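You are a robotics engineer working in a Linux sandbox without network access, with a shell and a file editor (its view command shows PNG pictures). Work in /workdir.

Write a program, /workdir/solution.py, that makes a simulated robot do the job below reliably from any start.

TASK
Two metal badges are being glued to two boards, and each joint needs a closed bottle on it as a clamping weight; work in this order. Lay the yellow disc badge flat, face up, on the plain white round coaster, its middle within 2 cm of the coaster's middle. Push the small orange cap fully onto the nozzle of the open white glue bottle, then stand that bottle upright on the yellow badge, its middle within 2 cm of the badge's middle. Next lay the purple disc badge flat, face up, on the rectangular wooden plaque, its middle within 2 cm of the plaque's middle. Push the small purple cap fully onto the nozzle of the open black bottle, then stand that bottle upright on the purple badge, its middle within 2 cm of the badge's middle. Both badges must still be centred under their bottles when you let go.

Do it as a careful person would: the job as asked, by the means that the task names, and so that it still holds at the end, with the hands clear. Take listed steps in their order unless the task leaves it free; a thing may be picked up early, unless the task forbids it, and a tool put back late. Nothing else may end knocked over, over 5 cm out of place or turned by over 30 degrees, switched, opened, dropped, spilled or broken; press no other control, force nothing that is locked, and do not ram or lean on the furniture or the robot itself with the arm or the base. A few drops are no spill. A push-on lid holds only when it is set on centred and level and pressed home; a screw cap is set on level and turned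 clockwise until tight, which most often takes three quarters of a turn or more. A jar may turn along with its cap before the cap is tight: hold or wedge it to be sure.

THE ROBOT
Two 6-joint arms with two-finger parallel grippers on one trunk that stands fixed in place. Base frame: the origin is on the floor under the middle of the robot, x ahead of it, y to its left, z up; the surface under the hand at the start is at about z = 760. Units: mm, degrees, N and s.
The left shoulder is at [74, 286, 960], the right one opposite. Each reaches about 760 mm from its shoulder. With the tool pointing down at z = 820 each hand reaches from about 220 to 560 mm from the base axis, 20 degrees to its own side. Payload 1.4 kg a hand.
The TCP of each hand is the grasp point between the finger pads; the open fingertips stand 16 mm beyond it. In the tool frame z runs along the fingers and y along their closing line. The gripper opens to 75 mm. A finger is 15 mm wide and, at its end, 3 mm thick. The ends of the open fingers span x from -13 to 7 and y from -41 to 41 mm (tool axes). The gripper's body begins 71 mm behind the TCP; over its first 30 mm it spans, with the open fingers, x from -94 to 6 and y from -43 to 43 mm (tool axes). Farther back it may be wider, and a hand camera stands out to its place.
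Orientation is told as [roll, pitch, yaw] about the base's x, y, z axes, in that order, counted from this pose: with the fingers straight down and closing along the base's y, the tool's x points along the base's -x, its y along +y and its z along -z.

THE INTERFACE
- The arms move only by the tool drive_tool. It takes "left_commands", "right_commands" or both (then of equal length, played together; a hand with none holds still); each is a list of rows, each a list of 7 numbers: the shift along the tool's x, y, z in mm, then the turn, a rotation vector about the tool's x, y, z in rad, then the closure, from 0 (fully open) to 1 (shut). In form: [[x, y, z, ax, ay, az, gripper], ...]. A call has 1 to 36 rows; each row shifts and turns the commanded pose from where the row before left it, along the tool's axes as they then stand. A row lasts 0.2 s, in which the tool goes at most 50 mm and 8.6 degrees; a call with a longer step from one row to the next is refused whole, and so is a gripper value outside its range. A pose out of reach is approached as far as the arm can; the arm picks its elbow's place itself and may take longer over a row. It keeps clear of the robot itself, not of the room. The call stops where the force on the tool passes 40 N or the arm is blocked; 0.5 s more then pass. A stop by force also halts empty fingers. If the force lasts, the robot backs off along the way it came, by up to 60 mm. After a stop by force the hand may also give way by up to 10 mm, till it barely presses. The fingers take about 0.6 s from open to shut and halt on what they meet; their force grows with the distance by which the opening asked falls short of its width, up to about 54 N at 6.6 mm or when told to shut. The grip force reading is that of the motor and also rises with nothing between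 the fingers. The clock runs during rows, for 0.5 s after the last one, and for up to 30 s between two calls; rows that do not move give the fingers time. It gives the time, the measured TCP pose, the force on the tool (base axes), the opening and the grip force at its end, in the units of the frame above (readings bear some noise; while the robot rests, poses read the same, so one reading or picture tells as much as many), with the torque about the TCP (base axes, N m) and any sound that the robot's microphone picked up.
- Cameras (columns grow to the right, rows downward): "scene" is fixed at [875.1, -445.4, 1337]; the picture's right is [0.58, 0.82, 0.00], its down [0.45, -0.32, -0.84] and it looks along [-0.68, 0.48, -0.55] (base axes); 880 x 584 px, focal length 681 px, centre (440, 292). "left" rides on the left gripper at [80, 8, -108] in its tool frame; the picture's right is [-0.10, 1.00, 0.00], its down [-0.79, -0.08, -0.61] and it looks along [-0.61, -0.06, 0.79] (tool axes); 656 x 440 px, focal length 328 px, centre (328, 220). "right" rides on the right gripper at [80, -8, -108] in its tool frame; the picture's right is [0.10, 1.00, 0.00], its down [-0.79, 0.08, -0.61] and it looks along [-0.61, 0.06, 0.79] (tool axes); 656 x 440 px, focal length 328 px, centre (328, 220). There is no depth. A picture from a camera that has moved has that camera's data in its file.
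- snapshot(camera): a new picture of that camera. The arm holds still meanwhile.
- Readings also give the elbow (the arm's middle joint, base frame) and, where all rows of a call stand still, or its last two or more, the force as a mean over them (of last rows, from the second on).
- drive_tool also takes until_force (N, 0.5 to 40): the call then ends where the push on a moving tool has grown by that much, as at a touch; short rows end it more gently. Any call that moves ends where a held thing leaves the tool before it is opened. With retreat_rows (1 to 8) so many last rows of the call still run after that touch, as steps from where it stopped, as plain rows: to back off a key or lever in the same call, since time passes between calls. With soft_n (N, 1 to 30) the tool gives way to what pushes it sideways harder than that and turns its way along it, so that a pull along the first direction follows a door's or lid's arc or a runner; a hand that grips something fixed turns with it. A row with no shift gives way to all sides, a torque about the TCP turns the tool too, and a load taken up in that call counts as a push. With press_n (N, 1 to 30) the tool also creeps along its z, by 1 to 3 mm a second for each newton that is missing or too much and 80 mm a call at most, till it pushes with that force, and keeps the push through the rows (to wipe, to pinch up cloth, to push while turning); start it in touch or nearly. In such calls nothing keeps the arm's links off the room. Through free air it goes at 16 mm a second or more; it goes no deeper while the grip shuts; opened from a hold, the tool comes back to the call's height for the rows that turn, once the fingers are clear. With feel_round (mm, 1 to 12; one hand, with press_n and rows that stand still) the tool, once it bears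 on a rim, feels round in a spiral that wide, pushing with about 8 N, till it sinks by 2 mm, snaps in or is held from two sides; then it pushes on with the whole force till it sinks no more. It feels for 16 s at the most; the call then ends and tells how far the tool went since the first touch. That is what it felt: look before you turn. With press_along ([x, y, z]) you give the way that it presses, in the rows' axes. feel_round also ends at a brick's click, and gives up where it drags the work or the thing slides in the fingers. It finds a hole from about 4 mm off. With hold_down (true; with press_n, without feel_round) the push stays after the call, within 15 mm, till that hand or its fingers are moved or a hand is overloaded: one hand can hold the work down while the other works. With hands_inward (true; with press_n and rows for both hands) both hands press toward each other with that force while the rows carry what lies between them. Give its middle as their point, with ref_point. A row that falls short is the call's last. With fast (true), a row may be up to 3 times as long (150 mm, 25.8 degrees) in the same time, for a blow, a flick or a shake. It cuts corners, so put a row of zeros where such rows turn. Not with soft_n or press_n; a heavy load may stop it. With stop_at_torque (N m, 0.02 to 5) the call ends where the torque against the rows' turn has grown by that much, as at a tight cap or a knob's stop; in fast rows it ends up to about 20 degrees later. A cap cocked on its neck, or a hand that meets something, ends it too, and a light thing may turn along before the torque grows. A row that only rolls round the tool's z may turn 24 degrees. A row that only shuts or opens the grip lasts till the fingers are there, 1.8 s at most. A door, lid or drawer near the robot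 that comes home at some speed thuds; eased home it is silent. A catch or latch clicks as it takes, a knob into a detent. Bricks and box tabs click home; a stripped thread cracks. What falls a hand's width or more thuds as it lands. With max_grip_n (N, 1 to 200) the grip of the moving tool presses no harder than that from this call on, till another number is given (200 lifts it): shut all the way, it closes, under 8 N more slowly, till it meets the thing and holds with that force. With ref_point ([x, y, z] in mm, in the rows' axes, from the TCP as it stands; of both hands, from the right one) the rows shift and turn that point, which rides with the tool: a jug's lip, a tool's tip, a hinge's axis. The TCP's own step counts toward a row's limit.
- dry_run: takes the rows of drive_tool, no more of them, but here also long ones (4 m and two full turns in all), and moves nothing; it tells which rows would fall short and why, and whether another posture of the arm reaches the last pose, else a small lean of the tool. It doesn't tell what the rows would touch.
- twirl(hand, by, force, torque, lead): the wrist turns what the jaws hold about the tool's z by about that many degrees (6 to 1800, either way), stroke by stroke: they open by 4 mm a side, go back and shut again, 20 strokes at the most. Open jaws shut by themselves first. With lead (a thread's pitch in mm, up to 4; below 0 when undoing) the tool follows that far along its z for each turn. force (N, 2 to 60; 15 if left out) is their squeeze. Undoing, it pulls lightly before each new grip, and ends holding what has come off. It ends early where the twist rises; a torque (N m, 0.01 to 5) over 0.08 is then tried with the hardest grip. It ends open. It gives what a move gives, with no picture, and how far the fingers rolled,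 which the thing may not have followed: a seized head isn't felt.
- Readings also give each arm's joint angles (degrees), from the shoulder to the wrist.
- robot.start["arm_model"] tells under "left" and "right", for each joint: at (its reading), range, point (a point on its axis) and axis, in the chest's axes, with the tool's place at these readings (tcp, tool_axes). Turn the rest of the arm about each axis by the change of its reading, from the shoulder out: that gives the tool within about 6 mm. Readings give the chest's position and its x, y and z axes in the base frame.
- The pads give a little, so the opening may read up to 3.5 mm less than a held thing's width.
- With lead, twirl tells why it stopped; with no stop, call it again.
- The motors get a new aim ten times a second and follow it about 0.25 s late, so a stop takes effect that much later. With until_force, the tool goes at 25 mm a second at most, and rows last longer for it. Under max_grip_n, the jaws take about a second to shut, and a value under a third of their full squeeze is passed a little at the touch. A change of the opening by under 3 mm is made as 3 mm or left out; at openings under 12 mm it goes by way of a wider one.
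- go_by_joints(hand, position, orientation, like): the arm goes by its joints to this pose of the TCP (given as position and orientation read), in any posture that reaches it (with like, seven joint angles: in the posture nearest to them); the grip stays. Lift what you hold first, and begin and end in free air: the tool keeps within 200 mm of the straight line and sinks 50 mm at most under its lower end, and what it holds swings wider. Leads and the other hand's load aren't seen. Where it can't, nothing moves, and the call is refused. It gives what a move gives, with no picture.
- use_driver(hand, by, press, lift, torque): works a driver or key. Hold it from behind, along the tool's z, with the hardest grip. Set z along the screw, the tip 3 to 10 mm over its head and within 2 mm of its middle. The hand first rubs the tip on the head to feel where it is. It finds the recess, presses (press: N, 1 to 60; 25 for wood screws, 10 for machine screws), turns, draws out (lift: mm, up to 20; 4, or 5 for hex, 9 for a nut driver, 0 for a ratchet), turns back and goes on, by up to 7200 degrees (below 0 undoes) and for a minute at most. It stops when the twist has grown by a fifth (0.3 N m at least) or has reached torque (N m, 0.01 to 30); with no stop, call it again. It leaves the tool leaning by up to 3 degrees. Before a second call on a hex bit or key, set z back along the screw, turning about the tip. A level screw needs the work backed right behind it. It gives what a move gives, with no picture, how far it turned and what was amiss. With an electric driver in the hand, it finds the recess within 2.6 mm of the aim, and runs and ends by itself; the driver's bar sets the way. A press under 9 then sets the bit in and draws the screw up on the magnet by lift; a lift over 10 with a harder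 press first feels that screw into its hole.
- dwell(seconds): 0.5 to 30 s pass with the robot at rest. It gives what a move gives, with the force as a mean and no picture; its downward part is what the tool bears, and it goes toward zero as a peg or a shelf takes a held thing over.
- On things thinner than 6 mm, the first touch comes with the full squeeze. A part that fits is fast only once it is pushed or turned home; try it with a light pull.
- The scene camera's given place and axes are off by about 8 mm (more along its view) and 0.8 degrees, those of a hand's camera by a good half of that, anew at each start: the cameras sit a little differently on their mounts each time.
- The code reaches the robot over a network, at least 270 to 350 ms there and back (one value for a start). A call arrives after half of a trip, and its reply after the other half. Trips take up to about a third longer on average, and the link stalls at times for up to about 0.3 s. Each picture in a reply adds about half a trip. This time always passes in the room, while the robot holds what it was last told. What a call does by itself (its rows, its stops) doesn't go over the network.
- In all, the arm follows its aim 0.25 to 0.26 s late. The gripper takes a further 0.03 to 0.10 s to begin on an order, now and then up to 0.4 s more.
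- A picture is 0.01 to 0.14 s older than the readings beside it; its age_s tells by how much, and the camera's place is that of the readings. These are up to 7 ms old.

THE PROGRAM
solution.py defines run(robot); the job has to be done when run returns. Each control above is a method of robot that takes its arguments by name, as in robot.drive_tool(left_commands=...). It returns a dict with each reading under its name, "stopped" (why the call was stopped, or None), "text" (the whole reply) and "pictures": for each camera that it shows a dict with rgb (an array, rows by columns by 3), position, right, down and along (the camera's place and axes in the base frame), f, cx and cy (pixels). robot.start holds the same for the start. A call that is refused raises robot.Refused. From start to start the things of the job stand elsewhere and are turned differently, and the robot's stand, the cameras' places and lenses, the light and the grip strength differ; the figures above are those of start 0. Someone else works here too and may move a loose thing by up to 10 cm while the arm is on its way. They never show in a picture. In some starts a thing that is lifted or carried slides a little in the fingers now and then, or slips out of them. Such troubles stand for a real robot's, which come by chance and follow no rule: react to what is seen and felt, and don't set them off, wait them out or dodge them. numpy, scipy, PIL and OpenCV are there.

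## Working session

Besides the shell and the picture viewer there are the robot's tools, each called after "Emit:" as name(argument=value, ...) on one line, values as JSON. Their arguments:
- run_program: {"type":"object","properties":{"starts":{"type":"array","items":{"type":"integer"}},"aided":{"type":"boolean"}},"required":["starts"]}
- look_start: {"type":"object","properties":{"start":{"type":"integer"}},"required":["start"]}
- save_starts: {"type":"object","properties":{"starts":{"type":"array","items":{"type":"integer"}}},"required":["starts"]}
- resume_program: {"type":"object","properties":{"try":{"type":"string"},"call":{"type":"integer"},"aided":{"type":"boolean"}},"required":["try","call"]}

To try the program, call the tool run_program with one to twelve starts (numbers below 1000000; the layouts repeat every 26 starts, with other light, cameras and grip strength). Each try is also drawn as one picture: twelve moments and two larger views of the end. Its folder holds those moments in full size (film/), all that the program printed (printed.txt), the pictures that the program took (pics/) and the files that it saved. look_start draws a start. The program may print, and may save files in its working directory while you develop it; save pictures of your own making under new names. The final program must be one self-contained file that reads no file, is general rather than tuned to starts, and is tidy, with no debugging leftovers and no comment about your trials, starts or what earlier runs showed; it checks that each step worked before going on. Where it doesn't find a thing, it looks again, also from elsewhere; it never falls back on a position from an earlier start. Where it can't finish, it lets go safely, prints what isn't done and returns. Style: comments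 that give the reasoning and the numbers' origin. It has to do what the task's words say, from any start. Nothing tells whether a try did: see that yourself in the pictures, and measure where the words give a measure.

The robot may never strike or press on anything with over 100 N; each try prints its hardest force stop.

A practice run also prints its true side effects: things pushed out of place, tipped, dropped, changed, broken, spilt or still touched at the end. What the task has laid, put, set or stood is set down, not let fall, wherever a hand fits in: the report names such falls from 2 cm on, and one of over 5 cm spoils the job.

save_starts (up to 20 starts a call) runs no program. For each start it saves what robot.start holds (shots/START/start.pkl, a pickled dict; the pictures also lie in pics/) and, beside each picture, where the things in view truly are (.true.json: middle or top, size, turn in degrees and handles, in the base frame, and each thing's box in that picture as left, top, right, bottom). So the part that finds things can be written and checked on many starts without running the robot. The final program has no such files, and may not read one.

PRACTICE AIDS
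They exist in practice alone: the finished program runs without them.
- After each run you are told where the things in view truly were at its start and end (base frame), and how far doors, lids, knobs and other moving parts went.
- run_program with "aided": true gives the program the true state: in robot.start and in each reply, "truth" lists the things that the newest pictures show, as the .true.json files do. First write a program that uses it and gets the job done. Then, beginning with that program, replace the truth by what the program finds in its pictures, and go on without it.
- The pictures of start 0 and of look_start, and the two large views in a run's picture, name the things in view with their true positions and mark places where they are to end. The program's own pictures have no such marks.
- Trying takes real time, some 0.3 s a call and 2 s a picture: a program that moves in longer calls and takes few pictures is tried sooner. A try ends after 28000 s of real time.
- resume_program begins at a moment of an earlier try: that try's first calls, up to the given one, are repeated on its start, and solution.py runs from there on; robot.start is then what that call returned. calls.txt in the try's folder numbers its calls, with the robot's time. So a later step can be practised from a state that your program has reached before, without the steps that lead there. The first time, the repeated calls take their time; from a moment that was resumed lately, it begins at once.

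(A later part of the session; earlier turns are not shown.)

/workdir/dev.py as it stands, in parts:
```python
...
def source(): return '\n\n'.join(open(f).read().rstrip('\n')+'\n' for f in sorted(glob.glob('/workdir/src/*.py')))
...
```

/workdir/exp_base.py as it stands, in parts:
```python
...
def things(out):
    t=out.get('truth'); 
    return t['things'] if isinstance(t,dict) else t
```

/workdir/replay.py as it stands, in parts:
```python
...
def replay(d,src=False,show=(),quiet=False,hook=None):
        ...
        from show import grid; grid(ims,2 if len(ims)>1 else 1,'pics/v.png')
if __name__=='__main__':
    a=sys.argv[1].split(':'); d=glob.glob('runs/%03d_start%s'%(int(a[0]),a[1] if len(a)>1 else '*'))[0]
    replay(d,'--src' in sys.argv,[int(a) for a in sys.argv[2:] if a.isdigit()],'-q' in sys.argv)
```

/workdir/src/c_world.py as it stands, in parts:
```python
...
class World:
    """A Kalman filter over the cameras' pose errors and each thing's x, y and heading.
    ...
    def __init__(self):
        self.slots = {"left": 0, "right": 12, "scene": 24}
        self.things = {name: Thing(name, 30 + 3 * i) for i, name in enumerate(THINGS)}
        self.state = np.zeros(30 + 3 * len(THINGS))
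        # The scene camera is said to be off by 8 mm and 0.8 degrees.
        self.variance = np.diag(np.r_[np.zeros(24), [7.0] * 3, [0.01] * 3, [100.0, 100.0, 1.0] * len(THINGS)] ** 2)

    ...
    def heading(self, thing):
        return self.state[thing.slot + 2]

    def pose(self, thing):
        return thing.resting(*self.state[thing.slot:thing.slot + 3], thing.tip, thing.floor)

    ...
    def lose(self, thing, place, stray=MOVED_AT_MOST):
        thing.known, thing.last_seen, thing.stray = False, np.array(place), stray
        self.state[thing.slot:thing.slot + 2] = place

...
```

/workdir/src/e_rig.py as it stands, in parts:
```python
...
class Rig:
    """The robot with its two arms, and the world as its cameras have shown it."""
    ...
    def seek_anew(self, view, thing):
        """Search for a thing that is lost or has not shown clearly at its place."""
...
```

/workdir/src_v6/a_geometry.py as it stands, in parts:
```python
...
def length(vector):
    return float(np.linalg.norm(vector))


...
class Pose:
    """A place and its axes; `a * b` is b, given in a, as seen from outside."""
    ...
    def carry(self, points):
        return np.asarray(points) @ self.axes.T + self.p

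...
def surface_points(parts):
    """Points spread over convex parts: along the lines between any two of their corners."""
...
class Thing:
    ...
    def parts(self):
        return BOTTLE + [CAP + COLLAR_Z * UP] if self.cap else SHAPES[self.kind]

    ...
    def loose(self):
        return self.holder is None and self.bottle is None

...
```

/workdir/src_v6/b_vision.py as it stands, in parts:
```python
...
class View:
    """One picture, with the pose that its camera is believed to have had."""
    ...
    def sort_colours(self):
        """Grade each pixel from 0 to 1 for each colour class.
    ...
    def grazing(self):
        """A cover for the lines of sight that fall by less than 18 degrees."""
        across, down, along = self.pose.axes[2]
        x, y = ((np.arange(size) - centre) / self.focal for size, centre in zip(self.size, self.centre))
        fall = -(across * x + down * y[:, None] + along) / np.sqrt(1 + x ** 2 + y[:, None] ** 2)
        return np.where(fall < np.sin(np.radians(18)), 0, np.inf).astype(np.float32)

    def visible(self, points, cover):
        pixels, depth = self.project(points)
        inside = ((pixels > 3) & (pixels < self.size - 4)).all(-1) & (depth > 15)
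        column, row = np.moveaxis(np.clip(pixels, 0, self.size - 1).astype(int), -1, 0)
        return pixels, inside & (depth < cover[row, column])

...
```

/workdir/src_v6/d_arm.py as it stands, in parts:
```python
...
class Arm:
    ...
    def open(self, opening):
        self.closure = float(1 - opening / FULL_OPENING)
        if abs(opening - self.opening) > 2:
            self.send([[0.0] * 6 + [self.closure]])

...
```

View /workdir/runs/037_start7/film.png

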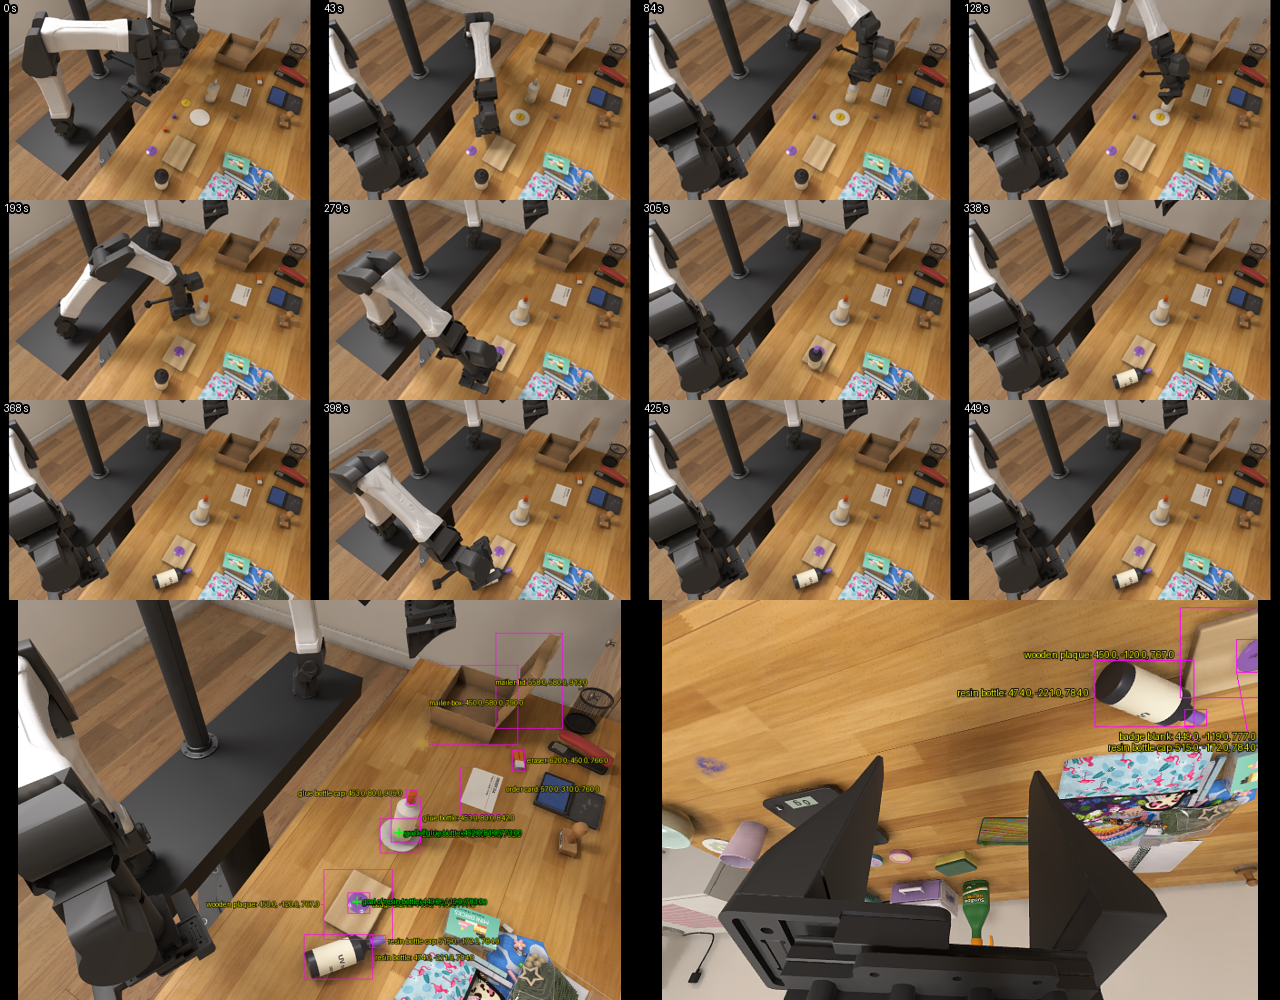

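```bash
cd /workdir && grep -E "^(18[0-9]|19[01]|22[0-6]) " /tmp/r7.txt | cut -c1-220; python3 replay.py 37:7 -q 186 187 190 191 201 226 2>&1 | tail -1; python3 - <<'E'
import pickle
L=pickle.load(open('/workdir/runs/037_start7/log.pkl','rb'))
for i in (70,187,226):
    for t in L[i][2]['truth']:
        if 'bottle' in t['name']: print(i,{k:v for k,v in t.items() if k in('name','centre','tilt','turn')})
E
```

```text
180 r t285 n6 take/move tcp [ 436.6 -259.7  869. ] miss [-0.9  0.5 -1.2] [-0.1  0.6 -0. ] F [-0.8 -1.2 -3.8] w 47.4
181 LOOK right take err [-5.2  1.1 -1.3  2.   1.5 -3.1] pbe[-3.2  0.6] pe[-4.   0.5]  HELD err [-3.7  1.6  0.3] tilt true 1 est 1.7 NOFIT
182 LOOK scene  err [-13.6   3.1  -6.7  -0.1  -0.   -0.6] wbe[-2.8 -0.1] cr[-2.5 -0.2] pe[-4.   0.4] 
183 r t293 n8 <genexpr>/set_down/travel/move tcp [ 458.2 -169.3  901.8] miss [10.3  4.5  9.5] [ 0.8 -2.4  0.2] F [-1.2 -0.7  0.2] w 20.9
184 r t294 n1 recover/open tcp [ 455.1 -169.6  900.6] went [-3.1 -0.3 -1.2] F [-0.5 -0.6  0.8] w 74.8
185 r t296 n5 recover/move tcp [ 456.5 -169.   942.3] miss [1.4 0.5 1.7] [-0.1 -0.1 -0. ] F [4.1 0.5 0.1] w 74.8
186 LOOK right recover err [-5.  -1.6 -1.3  1.8  1.9 -2.9] wbe[-2.8 -0.2] cr[-2.5  0. ]  UNKNOWN ['black bottle']
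187 LOOK scene recover err [-13.5   3.1  -6.8  -0.1  -0.   -0.6] wbe[-2.8 -0. ] pe[-3.8  0.5](0.76)  UNKNOWN ['black bottle']
188 r t300 n10 seek/look_round/park/go_to_outlook/travel/move tcp [ 285.5 -404.9 1020.7] miss [-0.9  0.8  0.7] [-0.3  0.  -0. ] F [-1.5  1.9 -0.8] w 74.8
189 LOOK scene seek/look_round err [-13.4   3.   -7.   -0.1  -0.   -0.6] wbe[-2.8 -0.1] pbe[-3.5  0.6](0.64) cr[-2.5  0. ] pe[-3.9  0.4]  UNKNOWN ['black bottle']
190 LOOK left seek/look_round err [-3.5  0.8 -0.2  0.7  1.3 -1.8]   UNKNOWN ['black bottle']
191 LOOK right seek/look_round err [-4.1  3.7 -7.5  0.7  1.  -3.5] bbe[49.4 31.8](0.81) 
220 LOOK left seek/look_round err [-3.2 -1.  -0.2  0.1  1.4 -1.8]   UNKNOWN ['black bottle']
221 LOOK scene seek/look_round err [-13.9   2.   -7.5  -0.   -0.   -0.6] wbe[-3.  -0.9] pbe[-3.9 -0.4] cr[-2.8 -0.6] pe[-4.6  0.4]  UNKNOWN ['black bottle']
222 l t341 n11 seek/look_round/go_to_outlook/travel/move tcp [ 305.5  255.6 1019.8] miss [-0.7 -0.9 -0.2] [-0.2  0.2  0.1] F [-2.4  1.5 -2.3] w 75.0
223 LOOK left seek/look_round err [-2.8  2.   0.6  1.1  0.4 -1.7] wbe[-2.8 -1. ] bbe[-3.2  1.8] pbe[-4.  -0.1] cr[-2.6 -0.5] pe[-4.5  0.1] 
224 l t344 n8 seek/look_round/park/go_to_outlook/travel/move tcp [ 287.6  407.4 1020.6] miss [1.  1.7 0.6] [0.2 0.1 0. ] F [ 0.8 -0.2  1.2] w 75.0
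225 r t348 n13 set_right/take/travel/move tcp [ 441.2 -247.6  845.9] miss [-5.8 -0.2 -2.1] [ 0.  0. -0.] F [-3.2 -1.3  0. ] w 74.8
226 LOOK right set_right/take/see/glance err [-7.2 -1.   1.5  1.6  2.8 -3.1] pbe[-4.1 -1.1] pe[-4.4  1.1]  UNKNOWN ['black bottle']
Not done: the black bottle is not on the purple badge.
70 {'name': 'glue bottle', 'centre': [456.0, 146.0, 834.0], 'tilt': 6}
70 {'name': 'resin bottle', 'centre': [450.0, -260.0, 832.0], 'tilt': 0}
70 {'name': 'glue bottle cap', 'centre': [457.0, 153.0, 897.0], 'tilt': 6}
70 {'name': 'resin bottle cap', 'centre': [350.0, 20.0, 773.0], 'tilt': 0}
187 {'name': 'glue bottle', 'centre': [453.0, 80.0, 842.0], 'tilt': 0}
187 {'name': 'resin bottle', 'centre': [456.0, -174.0, 846.0], 'tilt': 0}
187 {'name': 'resin bottle cap', 'centre': [456.0, -174.0, 910.0], 'tilt': 0}
187 {'name': 'glue bottle cap', 'centre': [453.0, 80.0, 905.0], 'tilt': 0}
226 {'name': 'glue bottle', 'centre': [453.0, 80.0, 842.0], 'tilt': 0}
226 {'name': 'resin bottle', 'centre': [474.0, -221.0, 784.0], 'tilt': 90}
226 {'name': 'resin bottle cap', 'centre': [515.0, -172.0, 784.0], 'tilt': 90}
```

View /workdir/pics/v.png

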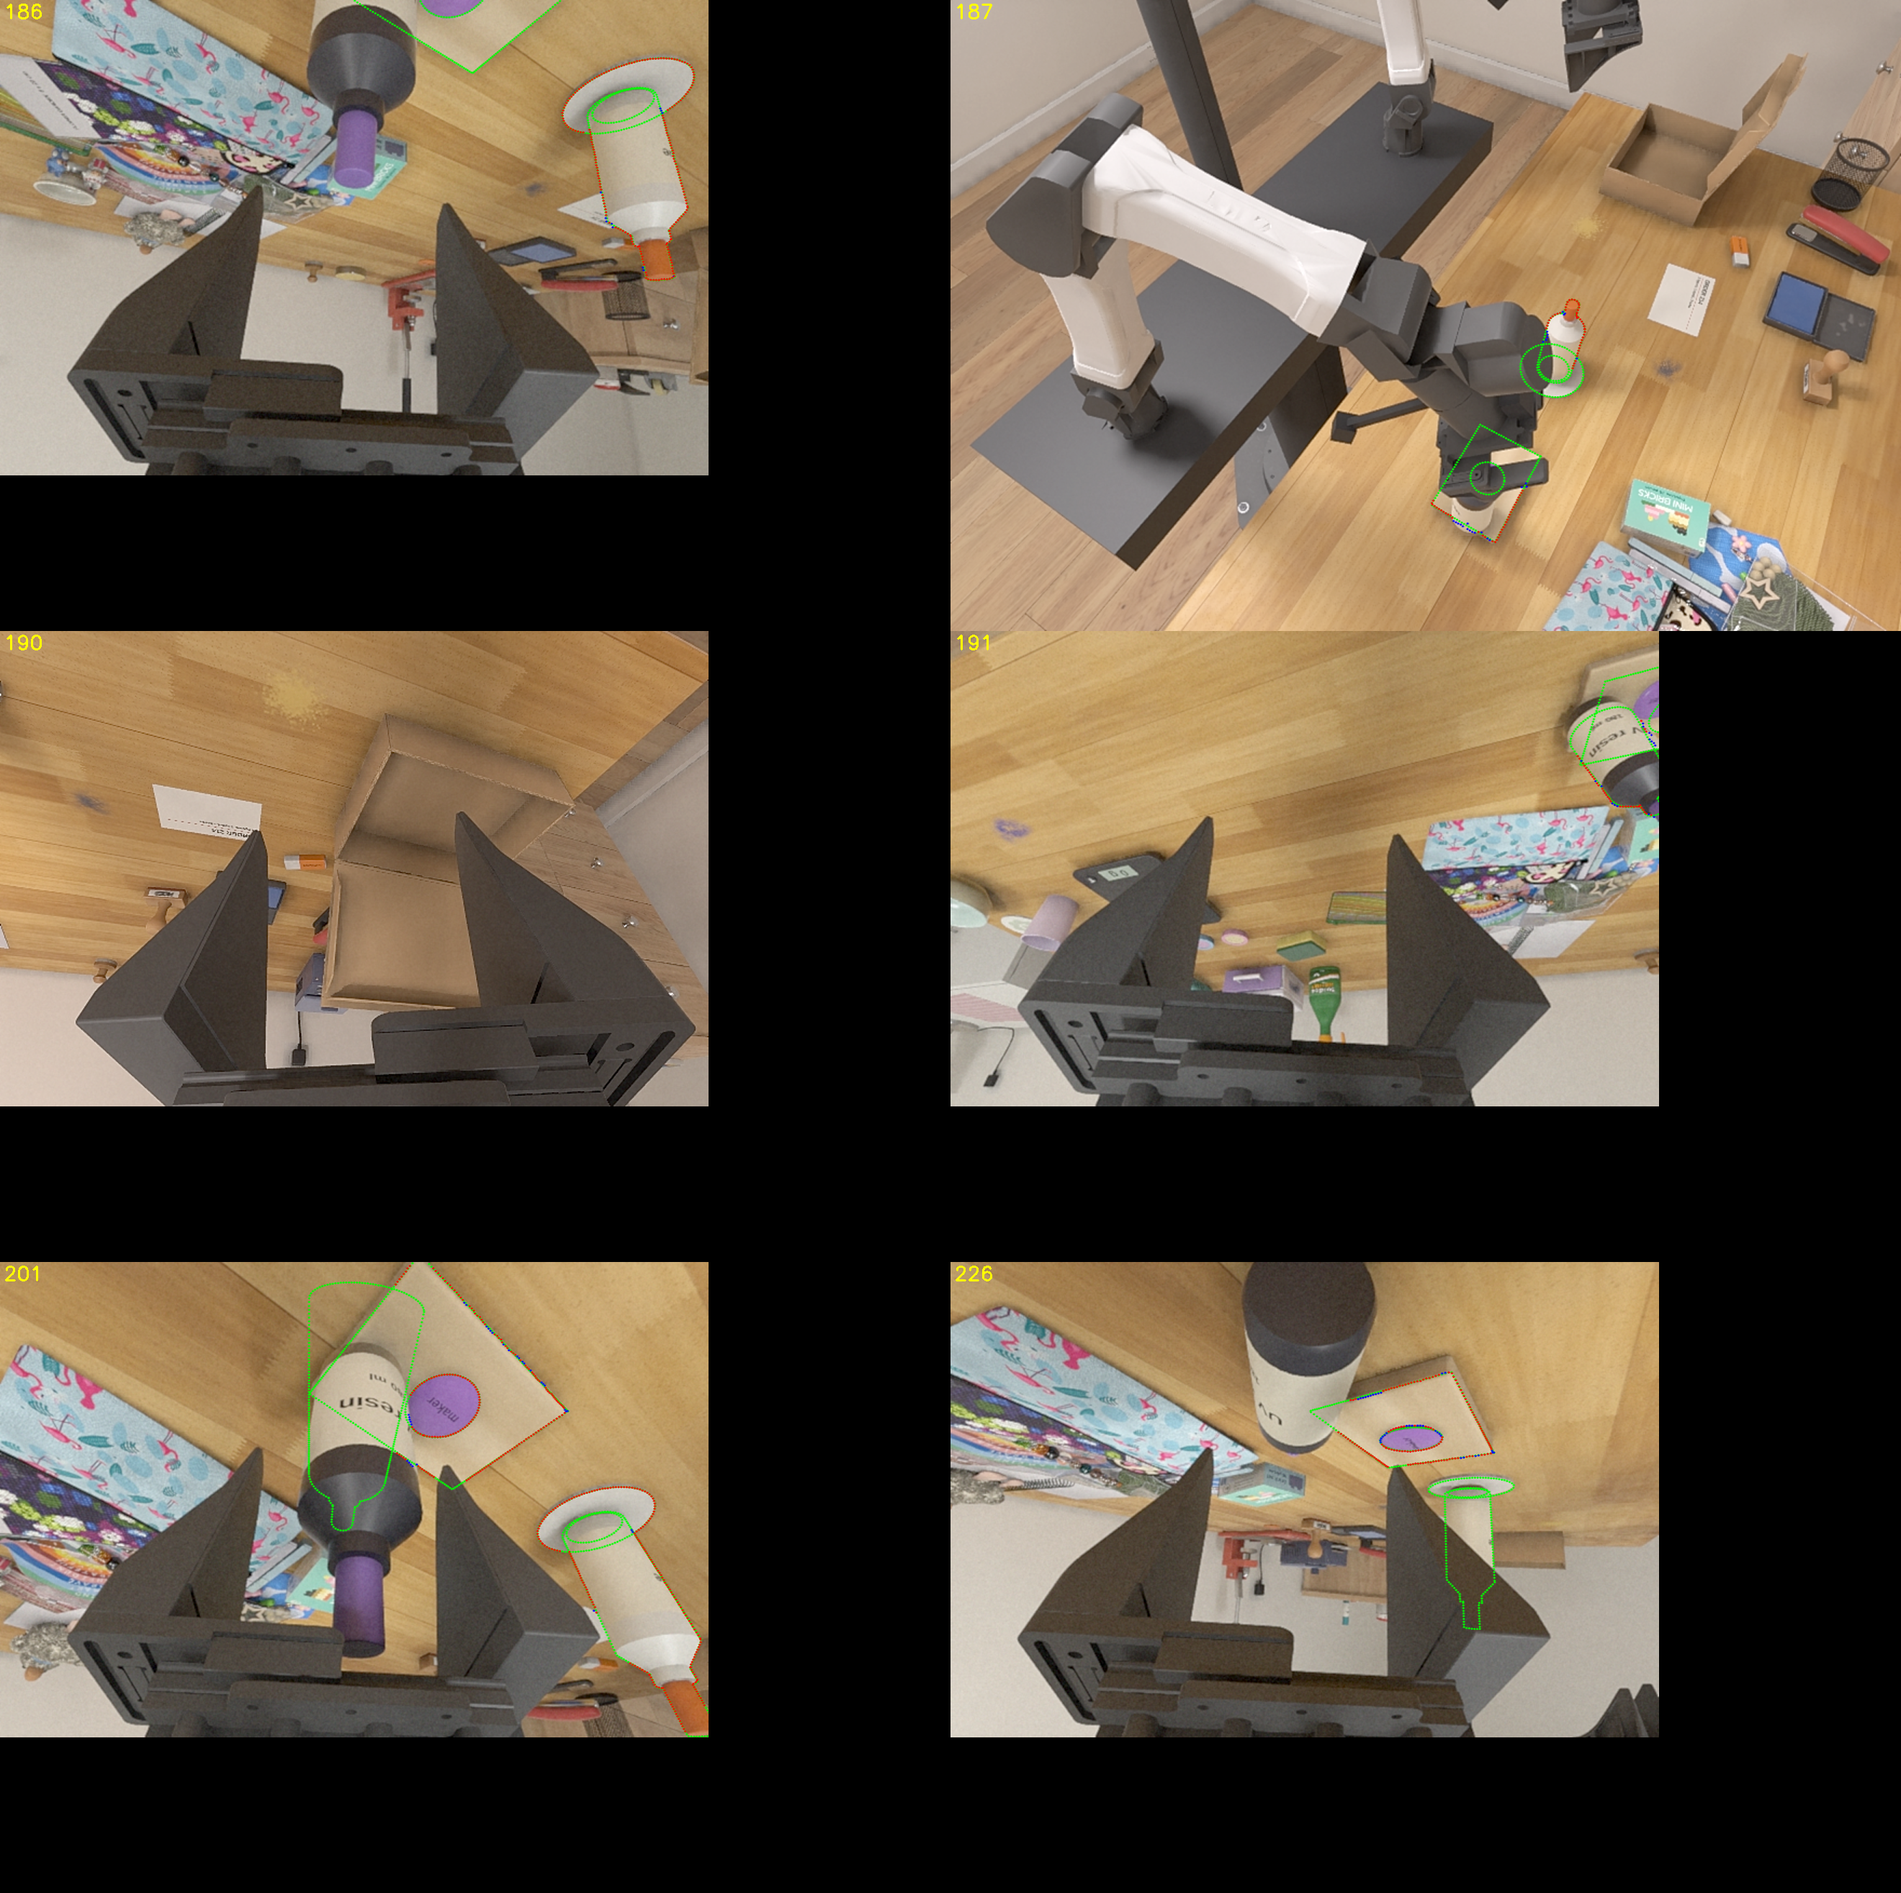

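```bash
cd /workdir && python3 - <<'E'
import pickle
L=pickle.load(open('/workdir/runs/037_start1/log.pkl','rb'))
for i in range(10,20):
    print(i,L[i][0],L[i][2].get('heard'),[(t['name'],t['centre'],t.get('tilt')) for t in L[i][2].get('truth') or [] if 'blank' in t['name']])
L=pickle.load(open('/workdir/runs/037_start0/log.pkl','rb'))
for i in range(14,20):
    print(i,L[i][0],L[i][2].get('heard'),[(t['name'],t['centre'],t.get('tilt')) for t in L[i][2].get('truth') or [] if 'blank' in t['name']])
E
python3 replay.py 37:1 -q 11 16 2>&1 | tail -1
```

```text
10 drive_tool None [('badge blank', [460.0, 171.0, 784.0], 2), ('blank coaster', [550.0, 130.0, 762.0], 0), ('badge blank', [450.0, -120.0, 763.0], 0)]
11 snapshot None [('badge blank', [460.0, 171.0, 784.0], 2), ('blank coaster', [550.0, 130.0, 762.0], 0), ('badge blank', [450.0, -120.0, 763.0], 0)]
12 snapshot None [('badge blank', [460.0, 171.0, 784.0], 2), ('blank coaster', [550.0, 130.0, 762.0], 0), ('badge blank', [450.0, -120.0, 763.0], 0)]
13 drive_tool None [('badge blank', [593.0, 170.0, 767.0], 0), ('blank coaster', [636.0, 160.0, 762.0], 0), ('badge blank', [450.0, -120.0, 763.0], 0)]
14 drive_tool None [('badge blank', [593.0, 170.0, 767.0], 0), ('blank coaster', [636.0, 160.0, 762.0], 0), ('badge blank', [450.0, -120.0, 763.0], 0)]
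15 drive_tool None [('badge blank', [593.0, 170.0, 767.0], 0), ('blank coaster', [636.0, 160.0, 762.0], 0), ('badge blank', [450.0, -120.0, 763.0], 0)]
16 snapshot None [('badge blank', [593.0, 170.0, 767.0], 0), ('blank coaster', [636.0, 160.0, 762.0], 0), ('badge blank', [450.0, -120.0, 763.0], 0)]
17 snapshot None [('badge blank', [593.0, 170.0, 767.0], 0), ('blank coaster', [636.0, 160.0, 762.0], 0), ('badge blank', [450.0, -120.0, 763.0], 0)]
18 drive_tool None [('badge blank', [593.0, 170.0, 767.0], 0), ('blank coaster', [636.0, 160.0, 762.0], 0), ('badge blank', [450.0, -120.0, 763.0], 0)]
19 snapshot None [('badge blank', [593.0, 170.0, 767.0], 0), ('blank coaster', [636.0, 160.0, 762.0], 0), ('badge blank', [450.0, -120.0, 763.0], 0)]
14 snapshot None [('badge blank', [448.0, 31.0, 793.0], 1), ('blank coaster', [450.0, 30.0, 762.0], 0), ('badge blank', [350.0, -220.0, 763.0], 0)]
15 drive_tool None [('badge blank', [420.0, -12.0, 767.0], 0), ('blank coaster', [421.0, -16.0, 762.0], 0), ('badge blank', [350.0, -220.0, 763.0], 0)]
16 drive_tool None [('badge blank', [413.0, -30.0, 767.0], 0), ('blank coaster', [421.0, -16.0, 762.0], 0), ('badge blank', [350.0, -220.0, 763.0], 0)]
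17 drive_tool None [('badge blank', [413.0, -30.0, 767.0], 0), ('blank coaster', [421.0, -16.0, 762.0], 0), ('badge blank', [350.0, -220.0, 763.0], 0)]
18 snapshot None [('badge blank', [413.0, -30.0, 767.0], 0), ('blank coaster', [421.0, -16.0, 762.0], 0), ('badge blank', [350.0, -220.0, 763.0], 0)]
19 snapshot None [('badge blank', [413.0, -30.0, 767.0], 0), ('blank coaster', [421.0, -16.0, 762.0], 0), ('badge blank', [350.0, -220.0, 763.0], 0)]
Done: both badges are centred on their boards, each under its closed bottle.
```

View /workdir/pics/v.png

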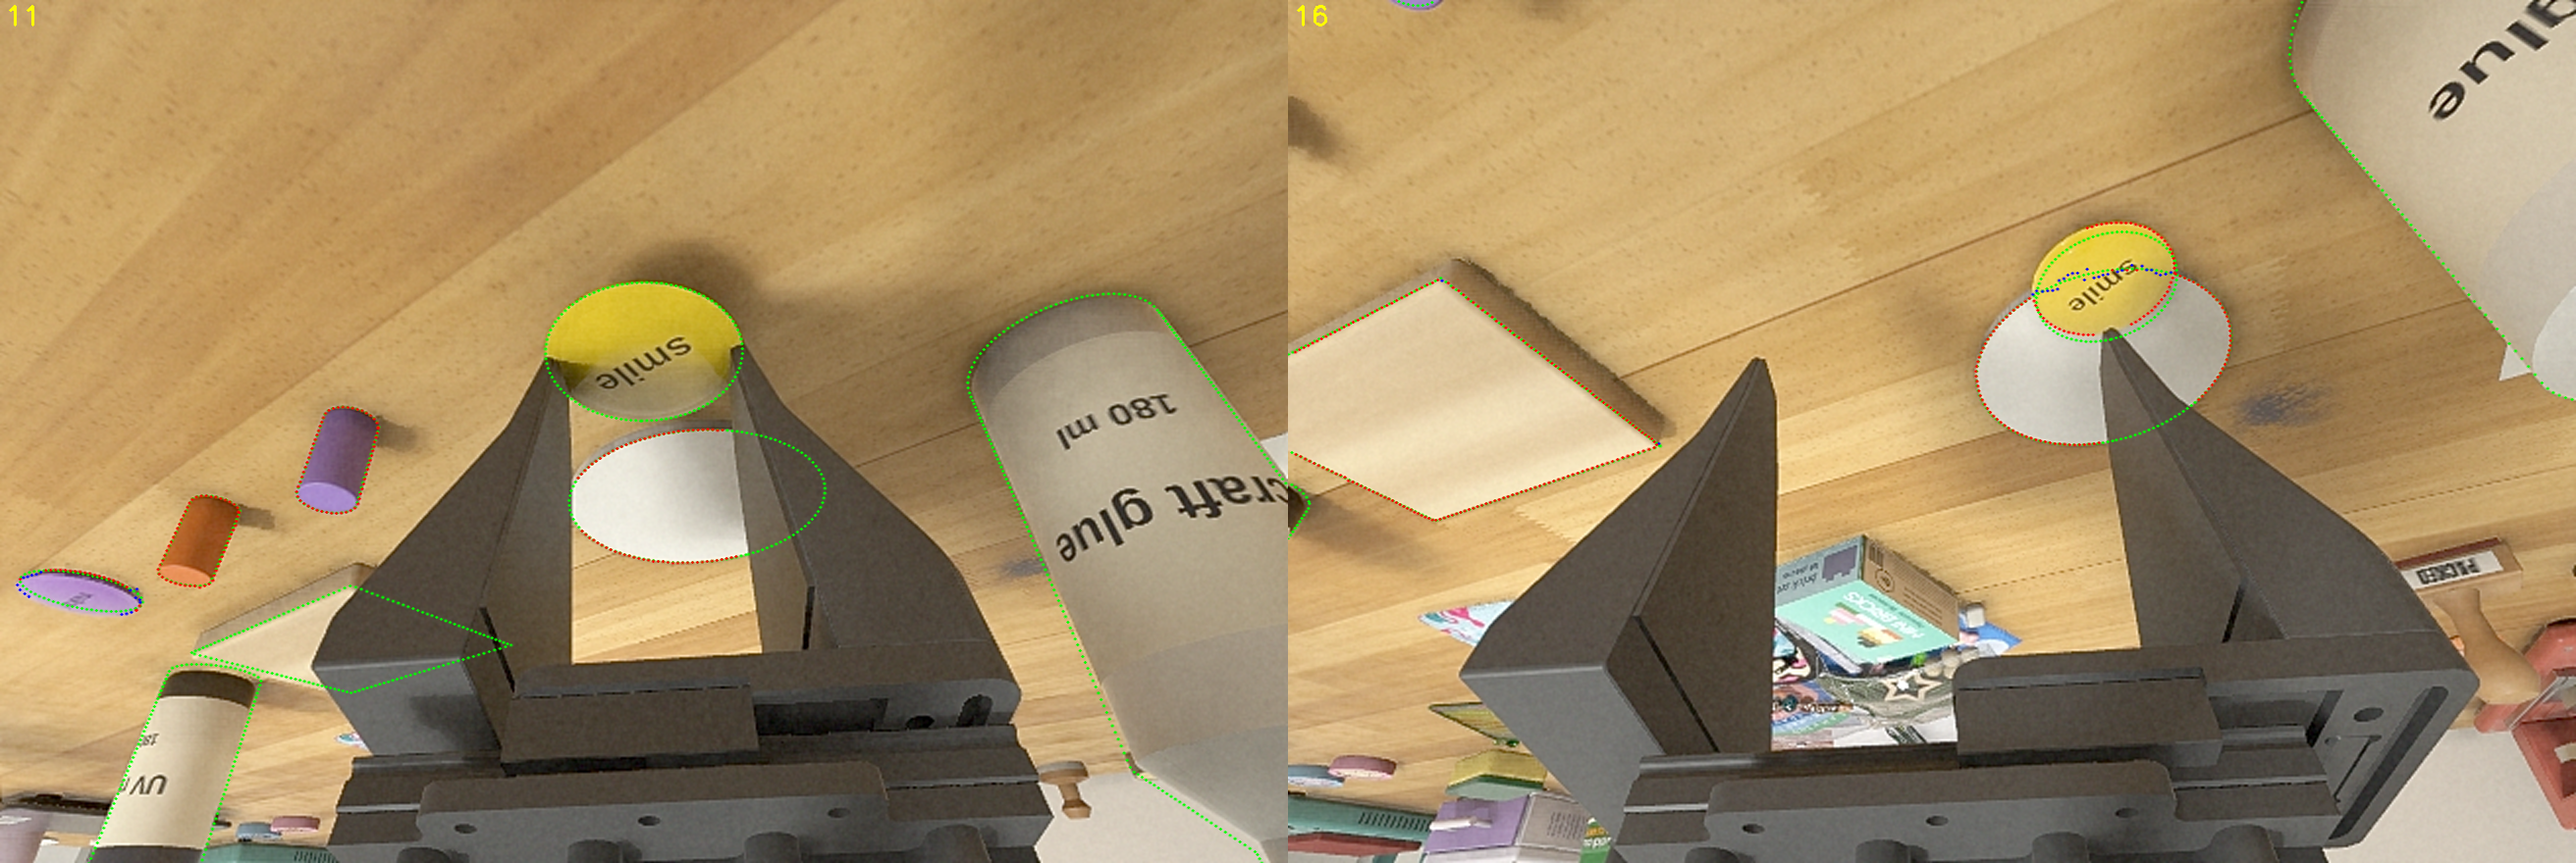

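```bash
cd /workdir && cat > t_dump.py <<'E'
"""Dump, for each look of a logged try, the filter's state and the view's raw data, for t_lost.py."""
import sys,io,contextlib,copy
from replay import *
def one(d):
    out=[]
    def hook(ns,rig,F,camera,seen,rec):
        v=rig.views[camera]; w=rig.world
        k=sum(camera in e[2].get('pictures',{}) for e in F.log[:F.i])
        f=[x for x in F.files if x.endswith('_'+camera+'.png')][k]
        th={}
        for n,t in rig.things.items():
            th[n]=dict(known=t.known,tip=t.tip,floor=t.floor,held=t.holder is not None,cap=t.cap and t.cap.name,bottle=t.bottle and t.bottle.name,seen=t in seen)
        tr={n:t for n,t in F.truth.items() if t['at']==F.i}
        ok,png=cv2.imencode('.png',np.where(np.isfinite(v.robot),np.clip(v.robot,0,6e4),65535).astype(np.uint16))
        out.append(dict(d=d,i=F.i,camera=camera,file=f,f=v.focal,c=v.centre+0.5,p=v.pose.p,axes=v.pose.axes,robot=png,state=w.state.copy(),variance=w.variance.astype(np.float32),things=th,truth=tr,
            where=[x.name for x in traceback.extract_stack() if x.filename=='sol'][-3:]))
    with contextlib.redirect_stdout(io.StringIO()): replay(d,False,(),True,hook)
    pickle.dump(out,open('dumps/'+os.path.basename(d)+'.pkl','wb'))
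if __name__=='__main__':
    from multiprocessing import Pool
    os.makedirs('dumps',exist_ok=True)
    ds=[d for a in sys.argv[1:] for d in sorted(glob.glob('runs/%03d_start%s'%(int(a.split(':')[0]),a.split(':')[1] if ':' in a else '*')))]
    with Pool(2) as P: P.map(one,ds,1)
E
cat > t_lost.py <<'E'
"""Pretend that each thing of a kind is lost in each dumped view. usage: t_lost.py TAG kind every [files]"""
from dev import *
from PIL import Image
SRC=os.environ.get('SRC')
exec('\n\n'.join(open(f).read() for f in sorted(glob.glob(SRC+'/*.py'))) if SRC else source())
def build(s):
    rig=Rig.__new__(Rig); w=rig.world=World(); rig.things=w.things; rig.views={}; rig.setbacks=0; rig.arms={}
    w.state=s['state'].copy(); w.variance=s['variance'].astype(float)
    for n,a in s['things'].items():
        t=w.things[n]; t.known=a['known']; t.tip=a['tip']; t.floor=a['floor']; t.holder=object() if a['held'] else None
        t.cap=a['cap'] and w.things[a['cap']]; t.bottle=a['bottle'] and w.things[a['bottle']]
    v=View(dict(f=s['f'],cx=s['c'][0],cy=s['c'][1],rgb=np.array(Image.open(s['file']).convert('RGB'))),Pose(s['p'],s['axes']))
    v.camera=s['camera']; v.sort_colours(); v.too_flat=v.grazing()
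    r=cv2.imdecode(s['robot'],-1).astype(np.float32); r[r==65535]=np.inf; v.robot=r
    return rig,v
def one(args):
    f,kind,every=args; res=[]; S=pickle.load(open(f,'rb'))
    for s in S[hash(len(S))%every::every]:
        rig,v=build(s); w=rig.world; rng=np.random.default_rng(s['i'])
        for n,t in rig.things.items():
            if t.kind!=kind or not t.known or not t.loose(): continue
            place,tip,h,floor=w.place(t),t.tip,w.heading(t),t.floor
            tr=s['truth'].get(n)
            if tr and (length(np.array(tr['centre'][:2])-place)>25 or abs(tr.get('tilt',0)-np.degrees(tip))>20): continue
            P=w.pose(t).carry(surface_points(t.parts())[::7]); vis=v.visible(P,v.robot)[1].mean()
            if vis<0.15: continue
            t.touched=True; w.lose(t,place+rng.normal(0,25,2)); t0=time.process_time()
            m=rig.seek_anew(v,t); dt=time.process_time()-t0
            t.known=True; w.state[t.slot:t.slot+2]=place
            r='none' if m is None else 'ok' if length(m.place-place)<15 and (m.tip==tip or kind=='cap' and m.tip==0 and tip>2) else 'WRONG'
            res.append(dict(id=f"{s['d'][5:]}:{s['i']}",n=n,cam=s['camera'],vis=vis,r=r,floor=floor,tip=tip,dt=dt,m=m and dict(tip=m.tip,seen=m.seen,support=m.support,colour=m.colour,merit=m.merit,off=length(m.place-place)),where=s['where']))
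    return res
def report(R):
    import collections
    for key in sorted({(r['n'],r['cam']=='scene',r['floor']>760,r['tip']>0) for r in R}):
        line='%-13s scene %d raised %d tipped %d:'%key
        for lo,hi in ((.15,.5),(.5,.9),(.9,1.1)):
            c=collections.Counter(r['r'] for r in R if (r['n'],r['cam']=='scene',r['floor']>760,r['tip']>0)==key and lo<=r['vis']<hi)
            line+='  | vis>%.2f ok %3d none %3d WRONG %2d'%(lo,c['ok'],c['none'],c['WRONG'])
        print(line)
    print('time',np.mean([r['dt'] for r in R]))
if __name__=='__main__':
    from multiprocessing import Pool
    fs=sys.argv[4:] or sorted(glob.glob('dumps/*.pkl'))
    with Pool(2) as P: R=sum(P.map(one,[(f,sys.argv[2],int(sys.argv[3])) for f in fs],1),[])
    pickle.dump(R,open(f'/tmp/lost_{sys.argv[1]}_{sys.argv[2]}.pkl','wb')); report(R)
    for r in [r for r in R if r['r']=='WRONG'][:25]: print(r['id'],r['n'],r['cam'],'vis %.2f'%r['vis'],{k:round(float(x),2) for k,x in r['m'].items()})
E
rm -rf src_v6b; cp -r src src_v6b; time python3 t_dump.py 33 37 15:14 15:15 15:16 15:18 15:19; ls dumps | wc -l
```

```text
29
real	6m35.574s
user	12m13.753s
sys	0m13.746s
```

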